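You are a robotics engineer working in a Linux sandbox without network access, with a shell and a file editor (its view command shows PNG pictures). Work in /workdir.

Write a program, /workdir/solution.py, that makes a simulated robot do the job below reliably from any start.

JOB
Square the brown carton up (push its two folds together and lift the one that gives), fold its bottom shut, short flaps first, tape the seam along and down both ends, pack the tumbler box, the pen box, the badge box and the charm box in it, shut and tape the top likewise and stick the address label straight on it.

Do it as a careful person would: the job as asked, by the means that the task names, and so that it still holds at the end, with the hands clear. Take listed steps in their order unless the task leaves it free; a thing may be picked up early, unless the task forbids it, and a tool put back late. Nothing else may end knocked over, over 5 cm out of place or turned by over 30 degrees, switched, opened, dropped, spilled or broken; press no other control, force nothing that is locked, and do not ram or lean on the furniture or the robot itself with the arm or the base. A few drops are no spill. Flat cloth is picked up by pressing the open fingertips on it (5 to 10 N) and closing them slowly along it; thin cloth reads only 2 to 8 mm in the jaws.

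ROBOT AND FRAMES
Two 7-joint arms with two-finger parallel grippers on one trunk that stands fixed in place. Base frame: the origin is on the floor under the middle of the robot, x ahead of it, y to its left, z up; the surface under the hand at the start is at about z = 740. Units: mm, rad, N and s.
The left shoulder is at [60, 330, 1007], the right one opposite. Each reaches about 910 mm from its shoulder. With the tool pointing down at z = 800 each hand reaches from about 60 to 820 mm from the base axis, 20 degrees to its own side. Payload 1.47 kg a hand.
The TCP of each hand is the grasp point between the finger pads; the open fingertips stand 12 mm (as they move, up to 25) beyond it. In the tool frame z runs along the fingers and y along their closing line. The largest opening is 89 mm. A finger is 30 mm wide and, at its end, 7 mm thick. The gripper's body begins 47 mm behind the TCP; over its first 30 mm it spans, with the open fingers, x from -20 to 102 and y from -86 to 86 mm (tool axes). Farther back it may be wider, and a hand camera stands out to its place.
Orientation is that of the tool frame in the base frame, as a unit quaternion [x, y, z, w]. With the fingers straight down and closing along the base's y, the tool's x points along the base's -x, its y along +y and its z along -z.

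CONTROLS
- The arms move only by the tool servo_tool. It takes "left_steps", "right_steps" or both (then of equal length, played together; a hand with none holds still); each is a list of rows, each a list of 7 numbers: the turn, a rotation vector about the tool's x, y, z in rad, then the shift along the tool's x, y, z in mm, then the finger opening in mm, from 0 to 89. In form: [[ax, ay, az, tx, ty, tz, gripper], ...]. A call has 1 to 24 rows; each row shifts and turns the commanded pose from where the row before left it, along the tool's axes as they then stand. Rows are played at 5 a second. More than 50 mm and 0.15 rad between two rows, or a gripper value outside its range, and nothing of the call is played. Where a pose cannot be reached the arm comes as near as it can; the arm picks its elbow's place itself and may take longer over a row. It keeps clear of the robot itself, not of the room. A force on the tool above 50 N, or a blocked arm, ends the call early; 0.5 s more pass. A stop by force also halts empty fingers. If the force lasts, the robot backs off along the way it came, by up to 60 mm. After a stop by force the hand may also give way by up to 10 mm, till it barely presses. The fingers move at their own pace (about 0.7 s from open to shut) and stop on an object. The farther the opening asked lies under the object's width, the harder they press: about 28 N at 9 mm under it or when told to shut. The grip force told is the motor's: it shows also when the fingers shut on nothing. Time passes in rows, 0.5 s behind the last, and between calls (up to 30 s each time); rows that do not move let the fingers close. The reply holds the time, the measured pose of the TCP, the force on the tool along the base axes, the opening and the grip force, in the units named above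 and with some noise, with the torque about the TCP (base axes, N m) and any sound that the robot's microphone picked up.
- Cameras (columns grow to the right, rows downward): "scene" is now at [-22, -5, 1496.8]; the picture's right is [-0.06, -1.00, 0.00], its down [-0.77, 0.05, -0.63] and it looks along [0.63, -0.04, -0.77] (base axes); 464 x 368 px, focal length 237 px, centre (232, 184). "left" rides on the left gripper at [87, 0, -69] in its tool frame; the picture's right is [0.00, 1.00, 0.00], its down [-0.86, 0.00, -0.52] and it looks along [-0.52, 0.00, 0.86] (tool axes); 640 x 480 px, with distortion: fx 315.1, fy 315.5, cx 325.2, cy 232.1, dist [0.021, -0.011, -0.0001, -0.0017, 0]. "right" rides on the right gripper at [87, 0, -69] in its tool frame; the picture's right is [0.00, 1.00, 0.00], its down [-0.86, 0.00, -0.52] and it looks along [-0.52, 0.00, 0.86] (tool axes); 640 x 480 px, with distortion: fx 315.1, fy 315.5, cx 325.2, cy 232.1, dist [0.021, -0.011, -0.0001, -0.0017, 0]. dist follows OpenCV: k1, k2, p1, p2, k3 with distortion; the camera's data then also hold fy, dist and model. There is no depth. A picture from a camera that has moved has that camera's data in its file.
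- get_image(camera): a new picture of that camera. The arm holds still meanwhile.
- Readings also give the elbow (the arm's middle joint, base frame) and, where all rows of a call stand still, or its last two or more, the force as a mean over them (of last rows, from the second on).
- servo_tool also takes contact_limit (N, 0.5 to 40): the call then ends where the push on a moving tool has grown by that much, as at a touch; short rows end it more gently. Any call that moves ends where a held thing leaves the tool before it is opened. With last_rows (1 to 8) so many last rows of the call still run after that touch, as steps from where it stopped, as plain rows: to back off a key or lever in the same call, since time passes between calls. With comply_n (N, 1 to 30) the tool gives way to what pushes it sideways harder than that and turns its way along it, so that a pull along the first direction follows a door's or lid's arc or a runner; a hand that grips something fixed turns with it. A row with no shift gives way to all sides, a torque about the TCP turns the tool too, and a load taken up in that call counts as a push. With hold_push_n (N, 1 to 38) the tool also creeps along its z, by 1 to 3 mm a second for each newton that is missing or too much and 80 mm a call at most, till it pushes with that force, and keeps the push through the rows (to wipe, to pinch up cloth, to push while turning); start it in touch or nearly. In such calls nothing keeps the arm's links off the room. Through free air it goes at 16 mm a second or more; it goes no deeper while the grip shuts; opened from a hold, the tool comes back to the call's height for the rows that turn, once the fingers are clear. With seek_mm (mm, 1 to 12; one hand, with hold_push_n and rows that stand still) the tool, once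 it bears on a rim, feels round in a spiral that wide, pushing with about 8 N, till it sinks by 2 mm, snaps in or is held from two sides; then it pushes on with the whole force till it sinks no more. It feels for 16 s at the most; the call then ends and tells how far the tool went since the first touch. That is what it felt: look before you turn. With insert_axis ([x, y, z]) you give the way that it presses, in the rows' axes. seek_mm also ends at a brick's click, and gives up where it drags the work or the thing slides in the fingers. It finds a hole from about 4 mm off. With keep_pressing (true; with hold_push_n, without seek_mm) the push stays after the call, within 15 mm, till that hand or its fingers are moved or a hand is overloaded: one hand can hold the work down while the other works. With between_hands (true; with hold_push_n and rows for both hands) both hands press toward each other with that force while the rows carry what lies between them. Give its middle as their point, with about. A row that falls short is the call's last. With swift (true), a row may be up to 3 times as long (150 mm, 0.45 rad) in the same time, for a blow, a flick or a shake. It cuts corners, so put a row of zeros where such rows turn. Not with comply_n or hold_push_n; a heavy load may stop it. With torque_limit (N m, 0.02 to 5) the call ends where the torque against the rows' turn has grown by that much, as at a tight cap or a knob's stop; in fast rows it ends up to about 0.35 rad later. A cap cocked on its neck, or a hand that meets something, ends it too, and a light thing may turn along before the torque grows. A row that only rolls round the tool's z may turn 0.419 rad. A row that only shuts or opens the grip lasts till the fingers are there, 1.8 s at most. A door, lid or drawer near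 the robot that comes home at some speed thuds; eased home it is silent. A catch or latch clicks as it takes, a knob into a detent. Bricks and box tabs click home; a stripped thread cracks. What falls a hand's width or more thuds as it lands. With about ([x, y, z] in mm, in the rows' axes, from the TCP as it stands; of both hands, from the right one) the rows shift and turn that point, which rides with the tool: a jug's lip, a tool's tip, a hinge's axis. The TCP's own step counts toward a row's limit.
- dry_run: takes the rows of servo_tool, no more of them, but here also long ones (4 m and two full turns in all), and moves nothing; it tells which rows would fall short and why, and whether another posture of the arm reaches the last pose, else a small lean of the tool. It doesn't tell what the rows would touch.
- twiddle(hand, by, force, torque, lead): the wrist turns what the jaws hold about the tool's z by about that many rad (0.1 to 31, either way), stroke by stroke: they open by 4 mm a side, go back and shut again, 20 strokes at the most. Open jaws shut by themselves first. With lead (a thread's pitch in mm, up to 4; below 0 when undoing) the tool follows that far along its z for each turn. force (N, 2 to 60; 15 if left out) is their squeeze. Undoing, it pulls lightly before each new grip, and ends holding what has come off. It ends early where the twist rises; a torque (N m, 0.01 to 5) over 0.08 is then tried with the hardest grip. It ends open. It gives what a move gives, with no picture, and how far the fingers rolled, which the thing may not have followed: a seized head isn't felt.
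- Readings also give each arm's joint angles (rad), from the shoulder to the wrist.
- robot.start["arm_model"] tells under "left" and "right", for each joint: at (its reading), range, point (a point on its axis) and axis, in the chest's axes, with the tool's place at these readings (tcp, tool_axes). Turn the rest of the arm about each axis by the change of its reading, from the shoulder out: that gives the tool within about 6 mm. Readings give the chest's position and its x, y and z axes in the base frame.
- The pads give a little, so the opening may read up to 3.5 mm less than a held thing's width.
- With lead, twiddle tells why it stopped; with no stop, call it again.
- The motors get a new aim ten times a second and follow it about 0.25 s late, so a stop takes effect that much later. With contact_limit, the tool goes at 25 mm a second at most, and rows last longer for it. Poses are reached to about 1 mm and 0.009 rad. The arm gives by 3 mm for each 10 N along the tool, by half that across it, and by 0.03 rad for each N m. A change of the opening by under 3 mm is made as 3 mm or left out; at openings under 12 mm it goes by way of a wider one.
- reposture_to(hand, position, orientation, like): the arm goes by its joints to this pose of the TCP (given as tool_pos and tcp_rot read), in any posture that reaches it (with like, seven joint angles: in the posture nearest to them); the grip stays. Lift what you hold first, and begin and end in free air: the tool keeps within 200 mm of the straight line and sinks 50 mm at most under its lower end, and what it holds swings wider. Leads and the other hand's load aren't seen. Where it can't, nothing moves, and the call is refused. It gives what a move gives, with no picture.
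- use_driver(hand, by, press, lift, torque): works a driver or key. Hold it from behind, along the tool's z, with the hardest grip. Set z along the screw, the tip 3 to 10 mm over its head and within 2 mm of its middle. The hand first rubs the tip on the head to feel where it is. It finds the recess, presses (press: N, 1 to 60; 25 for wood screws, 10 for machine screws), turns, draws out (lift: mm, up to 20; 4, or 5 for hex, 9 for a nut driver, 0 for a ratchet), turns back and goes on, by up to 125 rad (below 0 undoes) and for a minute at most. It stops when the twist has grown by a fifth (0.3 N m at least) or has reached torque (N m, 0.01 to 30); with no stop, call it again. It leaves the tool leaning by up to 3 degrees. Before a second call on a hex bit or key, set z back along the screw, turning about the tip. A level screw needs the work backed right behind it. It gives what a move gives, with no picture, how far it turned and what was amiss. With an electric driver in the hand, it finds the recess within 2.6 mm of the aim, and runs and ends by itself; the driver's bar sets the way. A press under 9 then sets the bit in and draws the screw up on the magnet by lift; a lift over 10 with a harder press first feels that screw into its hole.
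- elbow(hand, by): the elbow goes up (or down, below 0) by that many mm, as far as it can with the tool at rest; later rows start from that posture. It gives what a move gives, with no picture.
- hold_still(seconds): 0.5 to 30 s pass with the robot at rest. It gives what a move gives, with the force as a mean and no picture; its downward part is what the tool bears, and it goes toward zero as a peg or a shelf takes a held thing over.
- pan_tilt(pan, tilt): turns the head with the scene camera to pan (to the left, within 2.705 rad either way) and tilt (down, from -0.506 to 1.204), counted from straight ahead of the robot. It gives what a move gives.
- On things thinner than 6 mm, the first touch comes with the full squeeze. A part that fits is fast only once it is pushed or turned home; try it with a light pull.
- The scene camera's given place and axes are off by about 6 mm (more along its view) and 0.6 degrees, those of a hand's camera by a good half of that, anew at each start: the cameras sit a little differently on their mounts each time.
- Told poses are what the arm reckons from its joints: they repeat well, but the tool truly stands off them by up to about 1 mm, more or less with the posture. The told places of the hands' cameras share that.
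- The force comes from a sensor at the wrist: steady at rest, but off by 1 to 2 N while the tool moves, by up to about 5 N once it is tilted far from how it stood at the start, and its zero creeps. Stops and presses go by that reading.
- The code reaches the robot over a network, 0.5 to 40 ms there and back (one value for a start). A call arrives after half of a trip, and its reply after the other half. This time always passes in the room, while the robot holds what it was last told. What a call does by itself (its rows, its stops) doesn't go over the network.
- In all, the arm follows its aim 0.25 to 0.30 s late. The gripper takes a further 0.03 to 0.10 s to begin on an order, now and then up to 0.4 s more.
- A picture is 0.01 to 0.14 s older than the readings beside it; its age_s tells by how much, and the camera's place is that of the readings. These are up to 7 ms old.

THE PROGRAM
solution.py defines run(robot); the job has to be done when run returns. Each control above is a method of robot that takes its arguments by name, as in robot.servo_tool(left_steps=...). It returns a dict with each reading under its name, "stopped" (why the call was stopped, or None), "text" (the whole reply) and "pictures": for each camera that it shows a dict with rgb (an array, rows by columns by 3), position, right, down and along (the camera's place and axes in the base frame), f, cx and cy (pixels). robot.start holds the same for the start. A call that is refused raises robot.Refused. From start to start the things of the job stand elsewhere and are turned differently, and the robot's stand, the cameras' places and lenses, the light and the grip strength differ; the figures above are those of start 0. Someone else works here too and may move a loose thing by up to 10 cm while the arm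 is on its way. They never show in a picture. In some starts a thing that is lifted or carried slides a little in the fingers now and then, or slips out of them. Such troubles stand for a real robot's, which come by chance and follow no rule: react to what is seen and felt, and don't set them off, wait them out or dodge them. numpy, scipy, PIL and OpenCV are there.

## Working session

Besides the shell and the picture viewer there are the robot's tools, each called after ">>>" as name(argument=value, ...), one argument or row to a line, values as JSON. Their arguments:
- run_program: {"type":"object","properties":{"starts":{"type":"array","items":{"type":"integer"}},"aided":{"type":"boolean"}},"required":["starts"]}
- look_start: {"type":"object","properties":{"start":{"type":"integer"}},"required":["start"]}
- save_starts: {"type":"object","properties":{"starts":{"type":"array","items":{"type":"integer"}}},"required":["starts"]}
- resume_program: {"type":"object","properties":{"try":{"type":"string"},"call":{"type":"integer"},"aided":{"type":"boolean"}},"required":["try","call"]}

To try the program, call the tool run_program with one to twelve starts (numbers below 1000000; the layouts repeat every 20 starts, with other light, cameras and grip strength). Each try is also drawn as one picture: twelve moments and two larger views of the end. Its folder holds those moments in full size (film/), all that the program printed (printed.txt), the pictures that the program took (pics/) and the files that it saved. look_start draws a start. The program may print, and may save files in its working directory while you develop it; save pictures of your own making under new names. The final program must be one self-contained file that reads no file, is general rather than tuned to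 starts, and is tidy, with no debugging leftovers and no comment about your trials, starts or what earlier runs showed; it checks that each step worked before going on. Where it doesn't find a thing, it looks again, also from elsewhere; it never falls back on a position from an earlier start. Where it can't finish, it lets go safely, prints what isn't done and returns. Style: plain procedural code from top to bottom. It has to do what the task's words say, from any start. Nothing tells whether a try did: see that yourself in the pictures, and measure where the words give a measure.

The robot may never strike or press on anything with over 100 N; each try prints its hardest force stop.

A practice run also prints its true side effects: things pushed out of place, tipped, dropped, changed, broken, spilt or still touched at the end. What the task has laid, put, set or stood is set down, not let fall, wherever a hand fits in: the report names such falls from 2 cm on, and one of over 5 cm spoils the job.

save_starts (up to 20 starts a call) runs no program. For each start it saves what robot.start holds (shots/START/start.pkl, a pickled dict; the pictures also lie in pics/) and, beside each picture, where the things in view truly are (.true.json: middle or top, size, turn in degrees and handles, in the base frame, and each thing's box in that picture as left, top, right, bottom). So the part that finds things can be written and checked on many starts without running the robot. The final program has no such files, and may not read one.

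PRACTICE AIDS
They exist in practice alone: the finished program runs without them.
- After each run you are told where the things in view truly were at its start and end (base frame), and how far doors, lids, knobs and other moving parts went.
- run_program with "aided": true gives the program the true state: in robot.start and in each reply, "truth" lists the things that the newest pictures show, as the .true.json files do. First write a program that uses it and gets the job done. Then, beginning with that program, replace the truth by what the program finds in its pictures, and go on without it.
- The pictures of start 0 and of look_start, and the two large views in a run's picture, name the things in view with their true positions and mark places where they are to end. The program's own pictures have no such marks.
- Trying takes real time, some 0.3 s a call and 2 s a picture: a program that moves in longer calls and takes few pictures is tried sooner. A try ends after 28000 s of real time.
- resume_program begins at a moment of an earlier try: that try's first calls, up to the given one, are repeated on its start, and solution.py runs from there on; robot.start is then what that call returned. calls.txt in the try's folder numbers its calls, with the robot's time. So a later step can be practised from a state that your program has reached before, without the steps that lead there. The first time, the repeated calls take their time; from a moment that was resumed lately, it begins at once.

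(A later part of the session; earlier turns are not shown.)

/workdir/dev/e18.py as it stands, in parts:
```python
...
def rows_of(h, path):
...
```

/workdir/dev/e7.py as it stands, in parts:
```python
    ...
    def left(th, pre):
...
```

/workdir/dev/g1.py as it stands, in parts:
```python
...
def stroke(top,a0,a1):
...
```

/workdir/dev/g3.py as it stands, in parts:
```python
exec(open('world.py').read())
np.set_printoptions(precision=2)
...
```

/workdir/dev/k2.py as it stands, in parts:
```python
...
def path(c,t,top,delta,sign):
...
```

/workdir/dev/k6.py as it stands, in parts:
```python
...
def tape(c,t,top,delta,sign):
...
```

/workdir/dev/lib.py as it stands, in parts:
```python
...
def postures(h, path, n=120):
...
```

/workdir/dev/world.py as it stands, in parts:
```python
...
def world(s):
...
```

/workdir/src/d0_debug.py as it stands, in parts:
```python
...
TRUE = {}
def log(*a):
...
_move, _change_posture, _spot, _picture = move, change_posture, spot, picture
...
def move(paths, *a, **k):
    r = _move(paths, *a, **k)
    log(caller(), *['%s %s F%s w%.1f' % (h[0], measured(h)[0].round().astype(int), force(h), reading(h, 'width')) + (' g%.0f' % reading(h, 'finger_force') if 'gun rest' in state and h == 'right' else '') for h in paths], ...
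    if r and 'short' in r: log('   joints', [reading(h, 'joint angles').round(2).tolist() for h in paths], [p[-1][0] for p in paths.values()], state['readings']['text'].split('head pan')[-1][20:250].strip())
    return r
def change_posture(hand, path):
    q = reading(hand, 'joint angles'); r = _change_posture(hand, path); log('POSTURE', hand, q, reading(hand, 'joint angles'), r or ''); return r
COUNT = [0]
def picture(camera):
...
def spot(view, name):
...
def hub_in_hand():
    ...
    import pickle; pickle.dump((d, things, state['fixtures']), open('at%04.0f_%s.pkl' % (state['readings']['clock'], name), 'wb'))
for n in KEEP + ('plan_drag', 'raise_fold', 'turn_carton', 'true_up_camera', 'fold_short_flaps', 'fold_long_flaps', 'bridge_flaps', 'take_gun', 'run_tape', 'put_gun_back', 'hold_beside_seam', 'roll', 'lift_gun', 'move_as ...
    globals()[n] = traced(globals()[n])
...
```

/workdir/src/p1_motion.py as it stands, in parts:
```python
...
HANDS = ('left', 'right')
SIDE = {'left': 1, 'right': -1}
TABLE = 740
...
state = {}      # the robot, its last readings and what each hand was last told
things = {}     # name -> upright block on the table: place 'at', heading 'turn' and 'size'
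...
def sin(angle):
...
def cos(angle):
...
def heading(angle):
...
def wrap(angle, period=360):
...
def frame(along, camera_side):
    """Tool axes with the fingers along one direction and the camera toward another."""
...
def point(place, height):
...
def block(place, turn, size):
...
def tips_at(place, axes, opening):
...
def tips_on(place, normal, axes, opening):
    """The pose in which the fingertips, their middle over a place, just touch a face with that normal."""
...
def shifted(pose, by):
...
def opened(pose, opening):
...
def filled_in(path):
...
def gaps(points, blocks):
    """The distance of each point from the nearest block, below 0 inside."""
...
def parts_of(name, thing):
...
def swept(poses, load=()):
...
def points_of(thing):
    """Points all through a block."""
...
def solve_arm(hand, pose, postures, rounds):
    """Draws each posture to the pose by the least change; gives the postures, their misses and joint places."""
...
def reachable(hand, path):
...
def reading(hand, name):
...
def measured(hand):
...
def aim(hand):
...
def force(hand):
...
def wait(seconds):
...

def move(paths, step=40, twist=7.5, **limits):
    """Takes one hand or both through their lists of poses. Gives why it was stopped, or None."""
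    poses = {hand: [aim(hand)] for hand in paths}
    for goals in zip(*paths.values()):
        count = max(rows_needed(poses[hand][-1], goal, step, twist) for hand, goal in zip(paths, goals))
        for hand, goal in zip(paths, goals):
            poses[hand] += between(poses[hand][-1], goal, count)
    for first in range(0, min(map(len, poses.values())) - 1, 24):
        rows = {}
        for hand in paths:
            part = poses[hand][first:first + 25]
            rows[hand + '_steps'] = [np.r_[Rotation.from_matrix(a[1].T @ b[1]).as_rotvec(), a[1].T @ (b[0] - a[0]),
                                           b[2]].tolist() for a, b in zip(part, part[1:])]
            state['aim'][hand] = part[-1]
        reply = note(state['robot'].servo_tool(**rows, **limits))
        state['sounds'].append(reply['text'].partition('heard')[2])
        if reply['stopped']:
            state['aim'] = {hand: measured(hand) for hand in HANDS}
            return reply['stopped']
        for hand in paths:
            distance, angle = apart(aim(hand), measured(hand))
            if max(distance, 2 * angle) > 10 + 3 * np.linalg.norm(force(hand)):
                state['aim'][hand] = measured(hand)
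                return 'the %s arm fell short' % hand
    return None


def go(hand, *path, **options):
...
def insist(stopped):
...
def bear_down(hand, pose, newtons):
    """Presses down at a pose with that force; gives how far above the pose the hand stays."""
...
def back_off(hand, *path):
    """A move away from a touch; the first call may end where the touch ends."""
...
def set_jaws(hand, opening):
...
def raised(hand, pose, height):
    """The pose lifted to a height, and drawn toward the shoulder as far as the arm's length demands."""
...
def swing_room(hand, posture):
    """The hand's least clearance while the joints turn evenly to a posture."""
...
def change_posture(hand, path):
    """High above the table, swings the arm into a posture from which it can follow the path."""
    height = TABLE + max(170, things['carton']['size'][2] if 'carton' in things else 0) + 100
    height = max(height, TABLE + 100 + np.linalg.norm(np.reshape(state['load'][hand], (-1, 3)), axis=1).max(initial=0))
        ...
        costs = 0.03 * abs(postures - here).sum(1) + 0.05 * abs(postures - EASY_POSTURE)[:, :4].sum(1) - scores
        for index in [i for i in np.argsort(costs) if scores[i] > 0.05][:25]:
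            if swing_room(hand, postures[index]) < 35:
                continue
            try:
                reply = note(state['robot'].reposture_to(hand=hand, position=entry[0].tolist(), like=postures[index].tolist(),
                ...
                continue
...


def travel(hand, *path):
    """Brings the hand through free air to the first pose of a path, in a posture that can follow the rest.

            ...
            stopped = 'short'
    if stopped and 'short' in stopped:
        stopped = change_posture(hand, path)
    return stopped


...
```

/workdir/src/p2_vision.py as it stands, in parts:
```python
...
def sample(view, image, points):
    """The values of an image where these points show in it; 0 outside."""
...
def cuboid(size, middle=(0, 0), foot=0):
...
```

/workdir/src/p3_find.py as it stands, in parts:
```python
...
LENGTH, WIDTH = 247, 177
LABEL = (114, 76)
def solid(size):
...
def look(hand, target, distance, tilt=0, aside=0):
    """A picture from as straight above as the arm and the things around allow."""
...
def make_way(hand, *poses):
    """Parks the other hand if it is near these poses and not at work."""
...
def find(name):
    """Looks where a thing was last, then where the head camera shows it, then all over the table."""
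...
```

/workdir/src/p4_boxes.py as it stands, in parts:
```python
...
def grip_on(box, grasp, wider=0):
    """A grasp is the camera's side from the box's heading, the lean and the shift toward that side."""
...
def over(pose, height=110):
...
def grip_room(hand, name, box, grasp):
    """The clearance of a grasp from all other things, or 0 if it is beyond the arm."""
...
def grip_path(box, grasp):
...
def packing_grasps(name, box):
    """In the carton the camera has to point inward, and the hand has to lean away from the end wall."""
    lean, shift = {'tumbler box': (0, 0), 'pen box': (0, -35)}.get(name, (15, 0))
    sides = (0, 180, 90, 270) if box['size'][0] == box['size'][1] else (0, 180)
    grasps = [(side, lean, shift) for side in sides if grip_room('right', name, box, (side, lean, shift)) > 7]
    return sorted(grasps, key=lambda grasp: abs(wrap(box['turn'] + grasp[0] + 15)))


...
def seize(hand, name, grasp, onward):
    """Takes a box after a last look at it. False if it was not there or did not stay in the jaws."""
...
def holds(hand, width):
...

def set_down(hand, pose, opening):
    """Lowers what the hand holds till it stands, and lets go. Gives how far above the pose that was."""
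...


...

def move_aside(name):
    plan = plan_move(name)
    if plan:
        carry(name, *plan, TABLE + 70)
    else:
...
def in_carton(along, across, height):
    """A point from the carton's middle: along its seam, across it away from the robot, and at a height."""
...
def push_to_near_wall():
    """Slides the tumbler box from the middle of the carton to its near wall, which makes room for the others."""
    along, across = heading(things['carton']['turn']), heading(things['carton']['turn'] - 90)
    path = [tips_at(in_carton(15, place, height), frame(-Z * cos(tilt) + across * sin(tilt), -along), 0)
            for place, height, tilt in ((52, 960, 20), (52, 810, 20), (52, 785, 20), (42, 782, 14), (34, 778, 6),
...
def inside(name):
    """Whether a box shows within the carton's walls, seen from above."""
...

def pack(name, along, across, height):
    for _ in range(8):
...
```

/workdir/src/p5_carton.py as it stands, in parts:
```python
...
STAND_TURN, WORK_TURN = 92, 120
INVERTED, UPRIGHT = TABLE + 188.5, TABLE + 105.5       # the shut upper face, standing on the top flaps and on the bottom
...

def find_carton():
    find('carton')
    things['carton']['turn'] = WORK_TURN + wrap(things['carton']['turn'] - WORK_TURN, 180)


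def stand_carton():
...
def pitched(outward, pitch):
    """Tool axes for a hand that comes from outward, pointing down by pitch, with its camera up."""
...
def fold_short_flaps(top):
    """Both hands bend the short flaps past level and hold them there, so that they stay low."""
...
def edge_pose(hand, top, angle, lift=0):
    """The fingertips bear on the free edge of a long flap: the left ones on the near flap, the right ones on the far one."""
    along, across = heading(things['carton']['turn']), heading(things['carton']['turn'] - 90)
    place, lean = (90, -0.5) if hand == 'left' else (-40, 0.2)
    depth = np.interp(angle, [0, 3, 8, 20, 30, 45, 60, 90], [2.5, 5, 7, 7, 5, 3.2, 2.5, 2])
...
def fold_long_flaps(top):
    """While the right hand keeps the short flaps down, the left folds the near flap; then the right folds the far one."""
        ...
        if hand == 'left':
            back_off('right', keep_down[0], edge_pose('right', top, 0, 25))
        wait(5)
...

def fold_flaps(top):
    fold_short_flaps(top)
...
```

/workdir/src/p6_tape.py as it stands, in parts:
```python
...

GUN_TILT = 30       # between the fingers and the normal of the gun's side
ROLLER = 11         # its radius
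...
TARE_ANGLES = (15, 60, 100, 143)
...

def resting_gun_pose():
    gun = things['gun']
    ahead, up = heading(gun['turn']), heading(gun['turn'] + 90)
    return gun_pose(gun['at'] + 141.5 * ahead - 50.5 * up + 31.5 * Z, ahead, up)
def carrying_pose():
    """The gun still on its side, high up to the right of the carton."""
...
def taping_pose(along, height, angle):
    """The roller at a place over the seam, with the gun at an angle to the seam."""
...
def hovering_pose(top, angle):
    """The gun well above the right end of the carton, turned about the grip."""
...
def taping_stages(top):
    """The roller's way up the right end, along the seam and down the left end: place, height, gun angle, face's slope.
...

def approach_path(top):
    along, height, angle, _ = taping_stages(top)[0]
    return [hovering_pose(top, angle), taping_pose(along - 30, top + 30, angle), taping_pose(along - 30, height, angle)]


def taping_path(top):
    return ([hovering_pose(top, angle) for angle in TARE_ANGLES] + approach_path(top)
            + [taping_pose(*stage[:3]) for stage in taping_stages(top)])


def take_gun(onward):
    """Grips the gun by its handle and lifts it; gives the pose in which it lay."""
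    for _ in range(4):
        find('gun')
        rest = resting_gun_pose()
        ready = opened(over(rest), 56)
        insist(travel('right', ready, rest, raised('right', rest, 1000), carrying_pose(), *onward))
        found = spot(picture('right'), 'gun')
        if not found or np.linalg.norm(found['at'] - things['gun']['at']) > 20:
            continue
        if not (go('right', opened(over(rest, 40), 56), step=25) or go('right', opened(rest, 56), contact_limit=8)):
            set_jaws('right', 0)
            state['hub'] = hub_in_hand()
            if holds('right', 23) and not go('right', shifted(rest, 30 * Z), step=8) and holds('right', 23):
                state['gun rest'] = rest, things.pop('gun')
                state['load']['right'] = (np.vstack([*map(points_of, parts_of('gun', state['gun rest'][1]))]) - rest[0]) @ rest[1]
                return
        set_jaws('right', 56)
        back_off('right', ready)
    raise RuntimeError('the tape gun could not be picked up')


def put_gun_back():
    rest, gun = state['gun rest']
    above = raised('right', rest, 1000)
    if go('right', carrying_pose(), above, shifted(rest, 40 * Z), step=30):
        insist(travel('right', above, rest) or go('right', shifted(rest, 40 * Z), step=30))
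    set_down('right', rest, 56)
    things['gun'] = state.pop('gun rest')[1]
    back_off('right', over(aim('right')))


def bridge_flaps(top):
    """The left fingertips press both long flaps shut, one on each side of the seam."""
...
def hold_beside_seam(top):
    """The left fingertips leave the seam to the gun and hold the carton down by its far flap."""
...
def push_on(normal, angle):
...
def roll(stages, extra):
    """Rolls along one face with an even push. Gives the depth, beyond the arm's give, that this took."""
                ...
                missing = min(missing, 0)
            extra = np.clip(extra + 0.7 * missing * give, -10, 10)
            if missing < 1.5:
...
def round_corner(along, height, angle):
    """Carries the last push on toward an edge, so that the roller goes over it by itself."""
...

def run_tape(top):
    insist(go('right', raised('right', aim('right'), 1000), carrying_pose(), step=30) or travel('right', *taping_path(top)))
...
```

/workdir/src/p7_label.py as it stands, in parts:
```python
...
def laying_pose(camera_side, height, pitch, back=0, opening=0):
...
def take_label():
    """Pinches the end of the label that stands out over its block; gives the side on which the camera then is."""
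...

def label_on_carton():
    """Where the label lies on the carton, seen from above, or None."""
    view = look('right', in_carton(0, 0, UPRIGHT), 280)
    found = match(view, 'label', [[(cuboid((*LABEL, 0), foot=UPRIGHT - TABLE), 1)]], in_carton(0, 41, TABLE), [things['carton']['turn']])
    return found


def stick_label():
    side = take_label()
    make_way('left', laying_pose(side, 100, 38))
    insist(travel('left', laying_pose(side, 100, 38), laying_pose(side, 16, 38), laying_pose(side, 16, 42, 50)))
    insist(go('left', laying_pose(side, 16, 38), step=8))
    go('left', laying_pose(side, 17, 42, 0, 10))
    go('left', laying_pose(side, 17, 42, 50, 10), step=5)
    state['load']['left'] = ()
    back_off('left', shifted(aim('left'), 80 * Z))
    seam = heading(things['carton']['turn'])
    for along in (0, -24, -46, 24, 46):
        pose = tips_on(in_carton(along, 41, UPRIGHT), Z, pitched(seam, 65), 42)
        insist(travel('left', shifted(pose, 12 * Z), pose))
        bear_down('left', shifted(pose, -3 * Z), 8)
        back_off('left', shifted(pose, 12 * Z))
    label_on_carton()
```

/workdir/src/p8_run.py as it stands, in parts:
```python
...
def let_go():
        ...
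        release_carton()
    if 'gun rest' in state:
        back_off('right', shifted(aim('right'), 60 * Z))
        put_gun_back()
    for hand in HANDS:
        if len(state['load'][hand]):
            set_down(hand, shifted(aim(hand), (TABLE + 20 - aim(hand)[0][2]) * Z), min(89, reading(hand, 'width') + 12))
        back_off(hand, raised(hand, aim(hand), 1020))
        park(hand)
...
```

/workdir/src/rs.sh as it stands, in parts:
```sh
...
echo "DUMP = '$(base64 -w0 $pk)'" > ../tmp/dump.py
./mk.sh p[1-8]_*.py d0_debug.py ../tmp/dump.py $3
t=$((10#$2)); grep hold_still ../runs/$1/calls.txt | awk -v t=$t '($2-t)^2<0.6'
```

View /workdir/tmp/m.png

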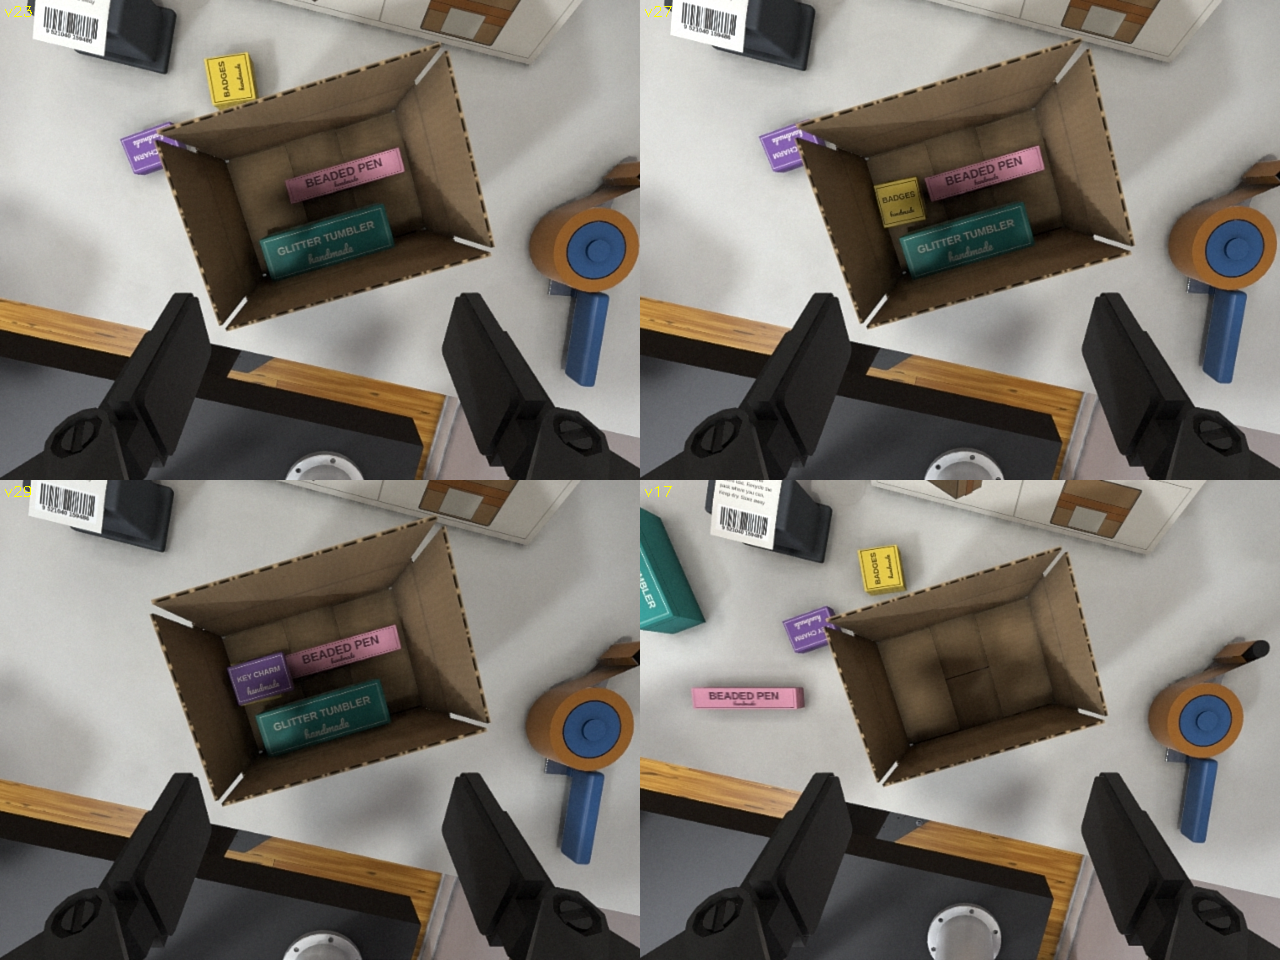

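```bash
cd /workdir; sed -n '118,165p' runs/032_start3/log.txt | cut -c1-260; awk '/== fold_long_flaps/,/== tape_seam/' runs/032_start0/log.txt | cut -c1-170 | head -24
```

```text
227 release_carton<turn_carton l [408 -70 892] F[-1.5  2.7 -0.6] w44 r [ 593 -393  898] F[ 0.6 -0.7  0.5] w44  
232 travel<park l [ 331  458 1020] F[-0.5  0.9 -1.8] w44  
238 travel<look r [ 450 -241 1223] F[ 0.  -0.6  0.3] w89  
238 SPOT v14 carton [ 500.5 -233.5] 120.0 form 0 clear true [ 504.5 -230.5  876. ] 119.0 kbf=0 kw=90 fbf=0 ftf=0 lbf=0 lw=90 rbf=-0 rw=90
238 == true_up_camera
242 travel<look r [ 512 -283 1213] F[ 0.1 -0.5  0.5] w89  
242 SPOT v15 carton [ 505.9 -232.5] 120.0 form 0 clear true [ 504.5 -230.5  876. ] 119.0 kbf=0 kw=90 fbf=0 ftf=0 lbf=0 lw=90 rbf=-0 rtf=0 rw=90
248 change_posture<change_posture r [ 490 -184 1213] F[0.3 0.1 0.5] w89  
248 POSTURE right [ 0.8  0.2 -1.1  1.2  0.6  2.  -1.9] [ 1.   0.1 -0.5  1.2 -0.4  1.9  1.8] 
248 SPOT v16 carton [ 499.7 -228.9] -60.0 form 0 clear true [ 504.5 -230.5  876. ] 119.0 kbf=0 ktf=1 kw=90 fbf=0 lbf=0 ltf=0 lw=90 rbf=-0 rw=90
249 == fold_flaps 928.5
249 == fold_short_flaps 928.5
253 travel<bring_both l [417 -80 994] F[-1.4  2.1 -0.8] w50  
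262 change_posture<change_posture r [ 590 -382  992] F[ 0.7 -0.9  0.8] w50  
262 POSTURE right [ 1.   0.1 -0.5  1.2 -0.4  1.9  1.8] [-0.2  0.8 -0.3  0.9  0.7  2.1 -2.4] 
263 fold_short_flaps<fold_flaps l [427 -97 993] F[-1.1  1.9 -1.4] w50 r [ 580 -365  992] F[ 0.6 -0.9  1. ] w50  
266 fold_short_flaps<fold_flaps l [ 464 -161  956] F[-2.4  4.5  3.2] w50 r [ 544 -303  955] F[ 2.2 -4.5  6.2] w50  
268 fold_short_flaps<fold_flaps l [ 466 -165  941] F[-1.   1.9  3.5] w50 r [ 542 -298  938] F[ 1.1 -1.4  6.1] w50  
283 fold_short_flaps<fold_flaps l [ 455 -147  980] F[-1.   1.9 -0.9] w50 r [ 551 -316  978] F[ 0.3 -0.5  0.8] w50  
284 fold_short_flaps<fold_flaps l [ 413  -76 1049] F[-1.3  1.6 -0.6] w50 r [ 593 -388 1047] F[ 0.6 -0.6  0.6] w50  
284 == fold_long_flaps 928.5
288 travel<fold_long_flaps r [ 532 -213 1052] F[ 0.4 -0.3  0.5] w89  
292 travel<fold_long_flaps l [ 376 -188 1051] F[-1.   1.1 -0.9] w0  
293 fold_long_flaps<fold_flaps r [ 532 -212  978] F[ 0.3 -0.3  0.8] w89  
295 fold_long_flaps<fold_flaps r [ 532 -213  930] F[-0.7 -0.5  3.4] w89  
302 fold_long_flaps<fold_flaps l [ 454 -146  956] F[0.3 0.9 2.9] w0  
305 back_off<fold_long_flaps r [ 518 -231  998] F[ 3.2 -6.5 -5. ] w87  STOP stopped in row 9 (left hand): the force on the tool passed its limit at 50 N (the readings are from after the 
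306 back_off<fold_long_flaps r [ 526 -217 1026] F[  5.1  -9.6 -36.2] w75  
307 back_off<fold_long_flaps r [ 601 -219 1062] F[ 0.5 -0.3  0.2] w0  
314 back_off<fold_long_flaps l [ 447 -145  970] F[-0.4  1.  -0.3] w0  
316 back_off<fold_long_flaps l [ 425 -160 1082] F[-0.3  1.  -0.6] w0  
323 fold_long_flaps<fold_flaps r [ 527 -262  956] F[ 1.5 -1.4  4.3] w0  
329 back_off<fold_long_flaps r [ 527 -260  974] F[0.7 0.7 2.6] w0  
331 back_off<fold_long_flaps r [ 554 -248 1085] F[ 0.3 -0.3  0.8] w0  
335 travel<park l [ 332  460 1028] F[-0.5  0.5 -1.4] w0  
337 travel<look r [ 454 -244 1202] F[-0.2 -0.2 -0.1] w89  
337 SPOT v17 carton [ 485.1 -226.9] 122.7 form 0 clear true [ 488.5 -228.5  876. ] 122.0 kbf=49 kw=90 fbf=35 ftf=1 lbf=87 ltf=0 lw=90 rbf=87 rw=90
338 == tape_seam 928.5
341 travel<park r [ 335 -578 1013] F[0.  0.1 0.6] w89  
341 == bridge_flaps 928.5
345 travel<bridge_flaps l [ 443 -161 1033] F[-0.6  1.2 -0.5] w76  
351 bridge_flaps<tape_seam l [ 437 -156  948] F[-3.3  4.9 11.8] w78  
351 == bear_down left 17
352 bear_down<bridge_flaps l [ 437 -156  952] F[-2.2  3.8  5.9] w78  
353 bear_down<bridge_flaps l [ 438 -156  949] F[-2.5  3.4 10.4] w78  
354 bear_down<bridge_flaps l [ 438 -156  948] F[-2.2  4.2 13.6] w79  
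355 bear_down<bridge_flaps l [ 438 -156  948] F[-2.6  4.9 16.1] w80  
355    -> bear_down -2.9
199 == fold_long_flaps 928.5
203 travel<fold_long_flaps r [ 534 -215 1053] F[-0.3 -0.3 -0.3] w88  
207 travel<fold_long_flaps l [ 377 -184 1050] F[ 0.  -0.7  0. ] w0  
208 fold_long_flaps<fold_flaps r [ 534 -215  979] F[-0.2 -0.1 -0.2] w88  
210 fold_long_flaps<fold_flaps r [ 534 -215  931] F[-0.4 -0.3  3.2] w89  
217 fold_long_flaps<fold_flaps l [ 455 -144  957] F[ 1.2 -1.1  4. ] w0  
219 back_off<fold_long_flaps r [ 534 -215 1054] F[-0.1 -0.3 -0.3] w88  
221 back_off<fold_long_flaps r [ 602 -229 1061] F[-0.1 -0.2 -0.4] w0  
228 back_off<fold_long_flaps l [ 452 -144  974] F[-0.9 -0.9  1.4] w0  
230 back_off<fold_long_flaps l [ 426 -158 1085] F[ 0.2 -0.4  0. ] w0  
237 fold_long_flaps<fold_flaps r [ 526 -270  956] F[-0.5  0.5  3.5] w0  
243 back_off<fold_long_flaps r [ 527 -270  974] F[-0.6  0.   1.7] w0  
246 back_off<fold_long_flaps r [ 554 -256 1084] F[-0.2 -0.3 -0.1] w0  
250 travel<park l [ 330  460 1020] F[-0.2 -0.3  0.5] w0  
251 travel<look r [ 453 -244 1200] F[-0.4 -0.6 -0.1] w89  
251 SPOT v11 carton [ 505.6 -232.1] 117.8 form 0 clear true [ 505.5 -234.5  876. ] 118.0 kbf=50 kw=90 fbf=50 ftf=1 lbf=87 ltf=-0 lw=90 rbf=87 rw=90
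253 == tape_seam 928.5
710 == fold_long_flaps 845.5
714 travel<fold_long_flaps r [ 532 -211  972] F[-0.1 -0.2  0.1] w89  
718 travel<fold_long_flaps l [ 375 -183  968] F[-0.5 -0.4 -0.3] w0  
719 fold_long_flaps<fold_flaps r [ 532 -211  896] F[-0.1 -0.1  0. ] w89  
721 fold_long_flaps<fold_flaps r [ 533 -211  850] F[0.6 0.  3.4] w89  
728 fold_long_flaps<fold_flaps l [ 453 -140  872] F[ 1.3 -0.6  3.1] w0  
731 back_off<fold_long_flaps r [ 533 -211  971] F[-0.3 -0.4 -0.4] w89  
```

```bash
cd /workdir; ls runs/032_start3/film; awk '$2>284 && $2<310' runs/032_start3/calls.txt; python3 - <<'E'
import cv2,glob
f=[x for x in sorted(glob.glob('/workdir/runs/032_start3/film/*.png')) if 280<int(x.split('_')[-1][:-5])<330]
print(f, [cv2.imread(x).shape for x in f])
E
```

```text
00_0s.png
01_16s.png
02_51s.png
03_73s.png
04_97s.png
05_120s.png
06_169s.png
07_204s.png
08_259s.png
09_313s.png
10_390s.png
11_439s.png
115 284.1 s servo_tool
116 288.3 s servo_tool
117 292.1 s servo_tool
118 293.1 s servo_tool
119 295.0 s servo_tool
120 300.4 s servo_tool
121 302.2 s servo_tool
122 304.7 s servo_tool
123 306.1 s servo_tool
124 307.3 s servo_tool
['/workdir/runs/032_start3/film/09_313s.png'] [(400, 640, 3)]
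```

```bash
cd /workdir; ls runs/032_start0/film runs/032_start7/film; cd dev; cat > g4.py <<'E'
exec(open('world.py').read())
world(3); top=INVERTED
things['carton']=block((504.5,-230.5),119.5,(247,177,188))
kd=[(in_carton(0, 35, top + h), frame(-Z, heading(things['carton']['turn'] - 90)), 89) for h in (1.5,50,70,95,125)]
L=edge_pose('left',top,90)
from scipy.spatial import cKDTree
print(L[0])
for p in kd:
    a,b=swept([L]),swept([p]); d,i=cKDTree(a).query(b); k=np.argmin(d); print(p[0],'%.0f'%d[k],'L',(a[i[k]]-L[0])@L[1],'R',(b[k]-p[0])@p[1])
q=np.array([[-0.2,0.8,-0.3,0.9,0.7,2.1,-2.4]])
for p in filled_in([(np.array([593,-388,1047.]),pitched(-heading(119.5),45),50),kd[-1],kd[0],kd[2]]): q,m,j=solve_arm('right',p,q,3)
print(q.round(2),j[0].round())
E
python3 g4.py
```

```text
runs/032_start0/film:
00_0s.png
01_33s.png
02_59s.png
03_104s.png
04_155s.png
05_207s.png
06_297s.png
07_369s.png
08_514s.png
09_710s.png
10_788s.png
11_914s.png

runs/032_start7/film:
00_0s.png
01_33s.png
02_57s.png
03_104s.png
04_134s.png
05_212s.png
06_271s.png
07_372s.png
08_465s.png
09_650s.png
10_761s.png
11_857s.png
[ 453.2 -143.3  951.9]
[ 535.  -213.3  930. ] 9 L [15. 16.  3.] R [-15.  -86.5 -33. ]
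[ 535.  -213.3  978.5] 7 L [ 15.  42. -47.] R [-15.  -86.5 -33. ]
[ 535.  -213.3  998.5] 9 L [ 30.   52.  -72.7] R [ -0.  -86.5 -47. ]
[ 535.  -213.3 1023.5] 16 L [ 30.   52.  -98.5] R [ -0.  -86.5 -33. ]
[ 535.  -213.3 1053.5] 25 L [  30.    52.  -124.3] R [ -0.  -86.5 -33. ]
[[ 0.6  0.1 -0.3  1.9  0.   1.2 -0.3]] [[  60. -330. 1007.]
 [  60. -330. 1007.]
 [  72. -323. 1300.]
 [ 123. -311. 1297.]
 [ 461. -231. 1245.]
 [ 461. -231. 1245.]
 [ 535. -213. 1148.]]
```

View /workdir/runs/032_start3/film/09_313s.png

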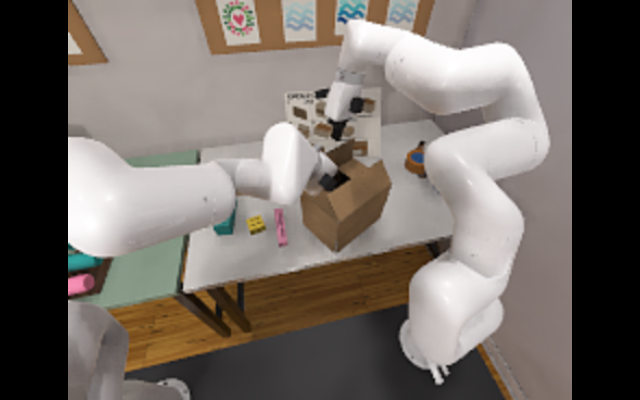

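```bash
cd /workdir/src; cp -r /workdir/src /workdir/tmp/src_035; python3 - <<'E'
import re
def sub(f, a, b):
    s = open(f).read(); assert s.count(a) == 1, (f, a, s.count(a)); open(f, 'w').write(s.replace(a, b))

# ---- motion
sub('p1_motion.py', '''def move(paths, step=40, twist=7.5, **limits):''', '''def rows_of(poses):
    return [np.r_[Rotation.from_matrix(a[1].T @ b[1]).as_rotvec(), a[1].T @ (b[0] - a[0]), b[2]].tolist()
            for a, b in zip(poses, poses[1:])]


def can_follow(hand, path):
    """Asks the robot whether the arm, as it stands, gets along a path without meeting a limit or the robot's body."""
    return 'fall short' not in state['robot'].dry_run(**{hand + '_steps': rows_of([aim(hand), *path])})['text']


def move(paths, step=40, twist=7.5, **limits):''')
sub('p1_motion.py', '''            rows[hand + '_steps'] = [np.r_[Rotation.from_matrix(a[1].T @ b[1]).as_rotvec(), a[1].T @ (b[0] - a[0]),
                                           b[2]].tolist() for a, b in zip(part, part[1:])]
''', '''            rows[hand + '_steps'] = rows_of(part)
''')
sub('p1_motion.py', '''def change_posture(hand, path):
    """High above the table, swings the arm into a posture from which it can follow the path."""
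''', '''def change_posture(hand, path, tried):
    """High above the table, swings the arm into a posture, not among those tried, from which it can follow the path."""
''')
sub('p1_motion.py', '''        for index in [i for i in np.argsort(costs) if scores[i] > 0.05][:25]:
            if swing_room(hand, postures[index]) < 35:
                continue
''', '''        for index in [i for i in np.argsort(costs) if scores[i] > 0.05][:40]:
            if any(abs(postures[index] - other).max() < 0.6 for other in tried) or swing_room(hand, postures[index]) < 35:
                continue
''')
sub('p1_motion.py', '''            state['aim'][hand] = measured(hand)
            return reply['stopped'] or go(hand, *way)
    raise RuntimeError('the %s arm finds no posture for its next move' % hand)
''', '''            tried.append(postures[index])
            state['aim'][hand] = measured(hand)
            return reply['stopped'] or go(hand, *way)
    return 'the %s arm has no posture for its next move' % hand
''')
sub('p1_motion.py', '''    if stopped and 'short' in stopped:
        stopped = change_posture(hand, path)
    return stopped
''', '''    tried = []
    for _ in range(2):
        if stopped and 'short' in stopped:
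            stopped = change_posture(hand, path, tried)
    return stopped
''')
sub('d0_debug.py', '''def change_posture(hand, path):
    q = reading(hand, 'joint angles'); r = _change_posture(hand, path);''', '''def change_posture(hand, path, tried):
    q = reading(hand, 'joint angles'); r = _change_posture(hand, path, tried);''')
sub('d0_debug.py', "'set_down', 'bear_down', 'inside',", "'lower', 'bear_down', 'inside', 'can_follow', 'tape_share', 'is_taped', 'lay_label', 'rub_label',")

# ---- boxes
sub('p4_boxes.py', '''    lean, shift = {'tumbler box': (0, 0), 'pen box': (0, -35)}.get(name, (15, 0))
    sides = (0, 180, 90, 270) if box['size'][0] == box['size'][1] else (0, 180)
    grasps = [(side, lean, shift) for side in sides if grip_room('right', name, box, (side, lean, shift)) > 7]
    return sorted(grasps, key=lambda grasp: abs(wrap(box['turn'] + grasp[0] + 15)))
''', '''    lean, handy = (0, 70) if box['size'][0] > 100 else (15, -15)
    sides = (0, 180, 90, 270) if box['size'][0] == box['size'][1] else (0, 180)
    grasps = [(side, lean, 0) for side in sides if grip_room('right', name, box, (side, lean, 0)) > 7]
    return sorted(grasps, key=lambda grasp: abs(wrap(box['turn'] + grasp[0] - handy)))
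''')
s = open('p4_boxes.py').read()
a, b = s.index('def set_down('), s.index('def move_aside(')
s = s[:a] + '''def lower(hand, pose):
    """Lowers what the hand holds till it stands. Gives how far above the pose that was."""
    if not go(hand, shifted(pose, 12 * Z), contact_limit=5):
        go(hand, shifted(pose, -36 * Z), step=1.5, contact_limit=4)
    return measured(hand)[0][2] - pose[0][2]


def release(hand, opening):
    set_jaws(hand, min(89, opening))
    state['load'][hand] = ()


def carry(name, hand, grasp, goal, entry, slack):
    """Carries a box to a place, which it comes down to from the height entry.

    If it is stopped more than slack above that place, it goes back to where it stood.
    """
    source, width = things[name], grip_on(goal, grasp)[2]
    place = grip_on(goal, grasp, -9)
    above = shifted(place, (entry - goal['at'][2]) * Z)
    if not seize(hand, name, grasp, [above]):
        return
    if (travel(hand, above, place) or not holds(hand, width) or lower(hand, place) > slack) and holds(hand, width):
        back_off(hand, raised(hand, aim(hand), above[0][2]))
        goal, place = source, grip_on(source, grasp, -9)
        above = shifted(place, 70 * Z)
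        insist(travel(hand, above, place))
        lower(hand, place)
    release(hand, width + 9)
    back_off(hand, shifted(aim(hand), max(0, above[0][2] + 40 - aim(hand)[0][2]) * Z))
    things[name] = dict(goal, form=source['form'])


''' + s[b:]
open('p4_boxes.py', 'w').write(s)
sub('p4_boxes.py', "carry(name, *plan, TABLE + 70)", "carry(name, *plan, TABLE + 70, 18)")
sub('p4_boxes.py', '''    path = [tips_at(in_carton(15, place, height), frame(-Z * cos(tilt) + across * sin(tilt), -along), 0)''',
 '''    path = [tips_at(in_carton(-33, place, height), frame(-Z * cos(tilt) + across * sin(tilt), along), 0)''')
s = open('p4_boxes.py').read()
s = s[:s.index('def pack(')] + '''def pack(name, along, height):
    """Sets a box down in the carton; the long ones go to its right end and the small ones to its left."""
    across = {'tumbler box': -4, 'pen box': 12}.get(name, 0)
    for _ in range(8):
        box = things[name]
        if box['size'][2] > 60:
            raise RuntimeError('the %s stands on end' % name)
        grasp = next((grasp for grasp in packing_grasps(name, box) if reachable('right', grip_path(box, grasp))), None)
        if grasp is None:
            move_aside(name)
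            continue
        goal = dict(box, at=in_carton(along, across, height), turn=things['carton']['turn'] - 180 * (along > 0) - grasp[0])
        carry(name, 'right', grasp, goal, TABLE + 220, TABLE + 102 - height - box['size'][2])
        if inside(name):
            return things.pop(name)
        things[name] = box
        find_carton()
        find(name)
    raise RuntimeError('the %s could not be packed' % name)


def pack_boxes():
    floor = TABLE + 7
    state['work room'] = points_of(dict(things['carton'], size=things['carton']['size'] + 20))
    pack('tumbler box', -33, floor)
    push_to_near_wall()
    pack('pen box', -33, floor)
    badge = pack('badge box', 82, floor)
    pack('charm box', 74, floor + badge['size'][2])
    find_carton()
'''
open('p4_boxes.py', 'w').write(s)

# ---- carton
sub('p5_carton.py', "(90, -0.5) if hand == 'left'", "(100, -0.65) if hand == 'left'")
sub('p5_carton.py', "back_off('right', keep_down[0], edge_pose('right', top, 0, 25))", "back_off('right', opened(keep_down[0], 40), edge_pose('right', top, 0, 25))")
sub('p5_carton.py', '''def find_carton():
    find('carton')
    things['carton']['turn'] = WORK_TURN + wrap(things['carton']['turn'] - WORK_TURN, 180)
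''', '''def find_carton():
    view = find('carton')
    things['carton']['turn'] = WORK_TURN + wrap(things['carton']['turn'] - WORK_TURN, 180)
    return view
''')
s = open('p5_carton.py').read()
s = s[:s.index('def fold_flaps(')] + '''def folded_form(top):
    """The carton with its long flaps sprung half open again."""
    height = top - TABLE
    flaps = [np.vstack([cuboid((240, 0, 0), (0, 87 * side), height), cuboid((240, 0, 0), (0, 20 * side), height + 52)])
             for side in (-1, 1)]
    return (LENGTH, WIDTH, height + 60), [(part, 1) for part in [cuboid((LENGTH, WIDTH, height - 2))] + flaps]


def fold_flaps(top):
    fold_short_flaps(top)
    fold_long_flaps(top)
    state['carton forms'] = [folded_form(top)]
    find_carton()
'''
open('p5_carton.py', 'w').write(s)

# ---- tape
sub('p6_tape.py', 'GUN_TILT = 30 ', 'GUN_TILT = 18 ')
s = open('p6_tape.py').read()
a, b = s.index('def approach_path('), s.index('def bridge_flaps(')
s = s[:a] + '''def approach_path(top):
    along, height, angle, _ = taping_stages(top)[0]
    return [hovering_pose(top, angle), taping_pose(along - 30, top + 30, angle), taping_pose(along - 30, height, angle)]


def leaving_path(top, along, height, angle):
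    """Off the face that the roller is on, and up."""
    away = np.sign(along) * (height < top)
    return [taping_pose(along + 18 * away, height + 15 * (not away), angle), taping_pose(along + 25 * away, top + 90, angle)]


def stroke_path(top):
    stages = [stage[:3] for stage in taping_stages(top)]
    return approach_path(top) + [taping_pose(*stage) for stage in stages] + leaving_path(top, *stages[-1])


def take_gun():
    """Grips the gun by its handle and lifts it."""
    state['gun slip'] = 0, 0
    for _ in range(4):
        find('gun')
        rest = resting_gun_pose(things['gun'])
        ready = opened(over(rest), 56)
        insist(travel('right', ready, rest, raised('right', rest, 1000), carrying_pose()))
        found = spot(picture('right'), 'gun')
        if not found or np.linalg.norm(found['at'] - things['gun']['at']) > 20:
            continue
        if not (go('right', opened(over(rest, 40), 56), step=25) or go('right', opened(rest, 56), contact_limit=8)):
            set_jaws('right', 0)
            state['hub'] = hub_in_hand()
            state.setdefault('gun home', things['gun'])
            if holds('right', 23) and not go('right', shifted(rest, 50 * Z), step=8) and holds('right', 23):
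                body = np.vstack([points_of(part) for part in parts_of('gun', things.pop('gun'))])
                state['load']['right'] = (body - rest[0]) @ rest[1]
                return
        set_jaws('right', 56)
        back_off('right', ready)
    raise RuntimeError('the tape gun could not be picked up')


def lay_gun_down():
    """Lays the gun where it was taken from, if it is still in the hand."""
    state['gun slip'] = 0, 0
    rest = resting_gun_pose(state['gun home'])
    if holds('right', 23):
        above = [raised('right', rest, 1000), shifted(rest, 60 * Z)]
        low = aim('right')[0][2] < 1000
        if low or go('right', carrying_pose(), *above, step=30):
            insist(holds('right', 23) and (travel('right', *above, rest) or go('right', above[1], step=30)))
    if holds('right', 23):
        lower('right', rest)
    release('right', 56)
    things['gun'] = state['gun home']
    back_off('right', raised('right', over(aim('right')), 900))


def keep_gun_at_home():
    """Looks whether the gun lies where it belongs, and brings it there if it slipped from the hand."""
    for _ in range(3):
        find('gun')
        gun, home = things['gun'], state['gun home']
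        if np.linalg.norm(gun['at'] - home['at']) < 25 and abs(wrap(gun['turn'] - home['turn'])) < 15:
            return state.pop('gun home')
        take_gun()
        lay_gun_down()
    raise RuntimeError('the tape gun could not be put back')


''' + s[b:]
a = s.index('def run_tape(')
s = s[:a] + '''def measure_slip():
    state['gun slip'] = hub_in_hand() - state['hub']


def poise_gun(top):
    """Brings the gun over the right end, in a posture in which the arm can make the whole stroke."""
    insist(go('right', raised('right', aim('right'), 1000), carrying_pose(), step=30))
    measure_slip()
    insist(travel('right', *[hovering_pose(top, angle) for angle in TARE_ANGLES], *stroke_path(top)))
    tares = []
    for angle in TARE_ANGLES:       # the force's zero changes with the hand's tilt
        insist(go('right', hovering_pose(top, angle)))
        wait(0.5)
        tares.append(force('right'))
    state['tares'] = np.array(tares)
    tried = []
    for _ in range(5):
        measure_slip()
        if can_follow('right', stroke_path(top)):
            return
        insist(change_posture('right', stroke_path(top), tried))
    measure_slip()


def run_tape(top):
    stages = taping_stages(top)
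    insist(go('right', *approach_path(top), step=25))
    roll(stages[:4], -8)
    for height in range(2, 30, 5):
        round_corner(stages[0][0], top + height, 135)
        if push_on(-heading(things['carton']['turn']), 135) < 4:
            break
    extra = roll(stages[4:10], 1)
    hold_beside_seam(top)
    roll(stages[10:-4], extra)
    round_corner(LENGTH / 2 + 6, top + ROLLER, 32)
    roll(stages[-4:], 3)


def lift_gun(top):
    """Draws the gun off the carton, which cuts the tape."""
    if 'roller at' in state:
        along, height, angle = state.pop('roller at')
        if back_off('right', *leaving_path(top, along, height, angle)):
            go('right', shifted(aim('right'), 120 * Z))
        go('right', taping_pose(along / 3, top + 110, (angle + 60) / 2), hovering_pose(top, 60))


def tape_share(view, places):
    """The share of these places in line with the seam at which the tape stands out from the card beside it."""
    across = heading(things['carton']['turn'] - 90)
    points = np.array([[place + offset * across for offset in (-12, -6, 6, 12, -56, -46, 46, 56)] for place in places])
    saturation, value = (np.median(sample(view, view[key], points).reshape(-1, 2, 4), axis=2) for key in ('saturation', 'value'))
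    return np.mean((saturation[:, 0] > saturation[:, 1] + 0.08) | (value[:, 0] > 1.25 * value[:, 1]))


def is_taped(top):
    """Looks at the seam and at both ends."""
    state['carton forms'] = [solid((LENGTH, WIDTH, top - TABLE)), folded_form(top)]
    if tape_share(find_carton(), [in_carton(along, 0, top) for along in range(-110, 111, 10)]) < 0.8:
        return False
    things['carton']['size'][2] = top - TABLE
    state['carton forms'].pop()
    for hand, aside in (('right', 85), ('left', 0)):
        tail = [in_carton(SIDE[hand] * LENGTH / 2, 0, top - depth) for depth in range(12, 41, 4)]
        if tape_share(look(hand, tail[-1], 260, 50, aside), tail) < 0.7:
            return False
    return True


def tape_seam(top):
    for _ in range(3):
        make_way('left', (in_carton(0, 0, top),))
        bridge_flaps(top)
        things['carton']['size'][2] = top - TABLE
        take_gun()
        try:
            poise_gun(top)
            run_tape(top)
        except RuntimeError as trouble:
            print('A stroke of tape was broken off: %s.' % trouble)
        lift_gun(top)
        lay_gun_down()
        back_off('left', shifted(aim('left'), 100 * Z))
        keep_gun_at_home()
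        if is_taped(top):
            return
    raise RuntimeError('the tape does not run along the seam and down both ends')
'''
s = s.replace('''def resting_gun_pose():
    gun = things['gun']
''', '''def resting_gun_pose(gun):
''').replace("extra = np.clip(extra + 0.7 * missing * give, -10, 10)", "extra = np.clip(extra + 0.7 * missing * give, -10, 20)")
open('p6_tape.py', 'w').write(s)
sub('d0_debug.py', "'put_gun_back',", "'poise_gun', 'lay_gun_down', 'keep_gun_at_home',")
sub('d0_debug.py', "if 'gun rest' in state and h == 'right'", "if 'gun home' in state and h == 'right'")

# ---- label
s = open('p7_label.py').read()
s = s[:s.index('def label_on_carton(')] + '''def label_on_carton():
    """Where the label lies on the carton, seen from above, or None."""
    view = find_carton()
    found = match(view, 'label', [[(cuboid((*LABEL, 0), foot=UPRIGHT - TABLE), 1)]], in_carton(0, 41, TABLE), [things['carton']['turn']])
    return found if found['seen'] > 0.3 and gaps(found['at'][None] + Z, [things['carton']])[0] < 0 else None


def lay_label(side):
    """Lowers the label till its free end lies on the carton, and draws the jaws off its other end."""
    make_way('left', laying_pose(side, 100, 38))
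    insist(travel('left', laying_pose(side, 100, 38), laying_pose(side, 16, 38), laying_pose(side, 16, 42, 50)))
    insist(go('left', laying_pose(side, 16, 38), step=8))
    go('left', laying_pose(side, 17, 42, 0, 10))
    go('left', laying_pose(side, 17, 42, 50, 10), step=5)
    state['load']['left'] = ()
    back_off('left', shifted(aim('left'), 80 * Z))


def rub_label(label):
    """Presses it on all over, from its middle outward."""
    lengthwise = heading(things['carton']['turn'] + wrap(label['turn'] - things['carton']['turn'], 180))
    poses = [tips_on(point(label['at'] + along * lengthwise, UPRIGHT), Z, pitched(lengthwise, 65), opening)
             for opening in (14, 50) for along in (0, -24, -48, 24, 48)]
    make_way('left', *poses)
    insist(travel('left', shifted(poses[0], 15 * Z), *poses))
    for pose in poses:
        insist(go('left', shifted(pose, 15 * Z)))
        bear_down('left', shifted(pose, -3 * Z), 9)
        back_off('left', shifted(pose, 15 * Z))
    back_off('left', shifted(aim('left'), 80 * Z))


def stick_label():
    for _ in range(3):
        lay_label(take_label())
        label = label_on_carton()
        if label:
            rub_label(label)
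            label = label_on_carton()
            if not label or abs(wrap(label['turn'] - things['carton']['turn'], 90)) > 6:
                raise RuntimeError('the label does not lie straight on the carton')
            return
    raise RuntimeError('the label did not stay on the carton')
'''
open('p7_label.py', 'w').write(s)

sub('p8_run.py', '''    if 'gun rest' in state:
        back_off('right', shifted(aim('right'), 60 * Z))
        put_gun_back()
    for hand in HANDS:
        if len(state['load'][hand]):
            set_down(hand, shifted(aim(hand), (TABLE + 20 - aim(hand)[0][2]) * Z), min(89, reading(hand, 'width') + 12))
''', '''    if 'gun home' in state and len(state['load']['right']):
        lay_gun_down()
    for hand in HANDS:
        if len(state['load'][hand]):
            lower(hand, shifted(aim(hand), (TABLE + 50 - aim(hand)[0][2]) * Z))
            release(hand, reading(hand, 'width') + 12)
''')
E
cat >> d0_debug.py <<'E'
_match = match
def match(view, name, *a):
    f = _match(view, name, *a)
    if name == 'label': log('LABEL v%02d' % COUNT[0], f, TRUE.get('address label'))
    return f
E
./mk.sh p[1-8]_*.py d0_debug.py; ls ../runs/033*/ | head -30
```

```text
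undefined Spy line 1698
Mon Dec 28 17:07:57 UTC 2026
at0492_tape_seam.pkl
calls.txt
endL.json
endL.png
endR.json
endR.png
film
film.png
log.txt
pics
printed.txt
solution.py
v01.json
v01.png
v02.json
v02.png
v03.json
v03.png
```

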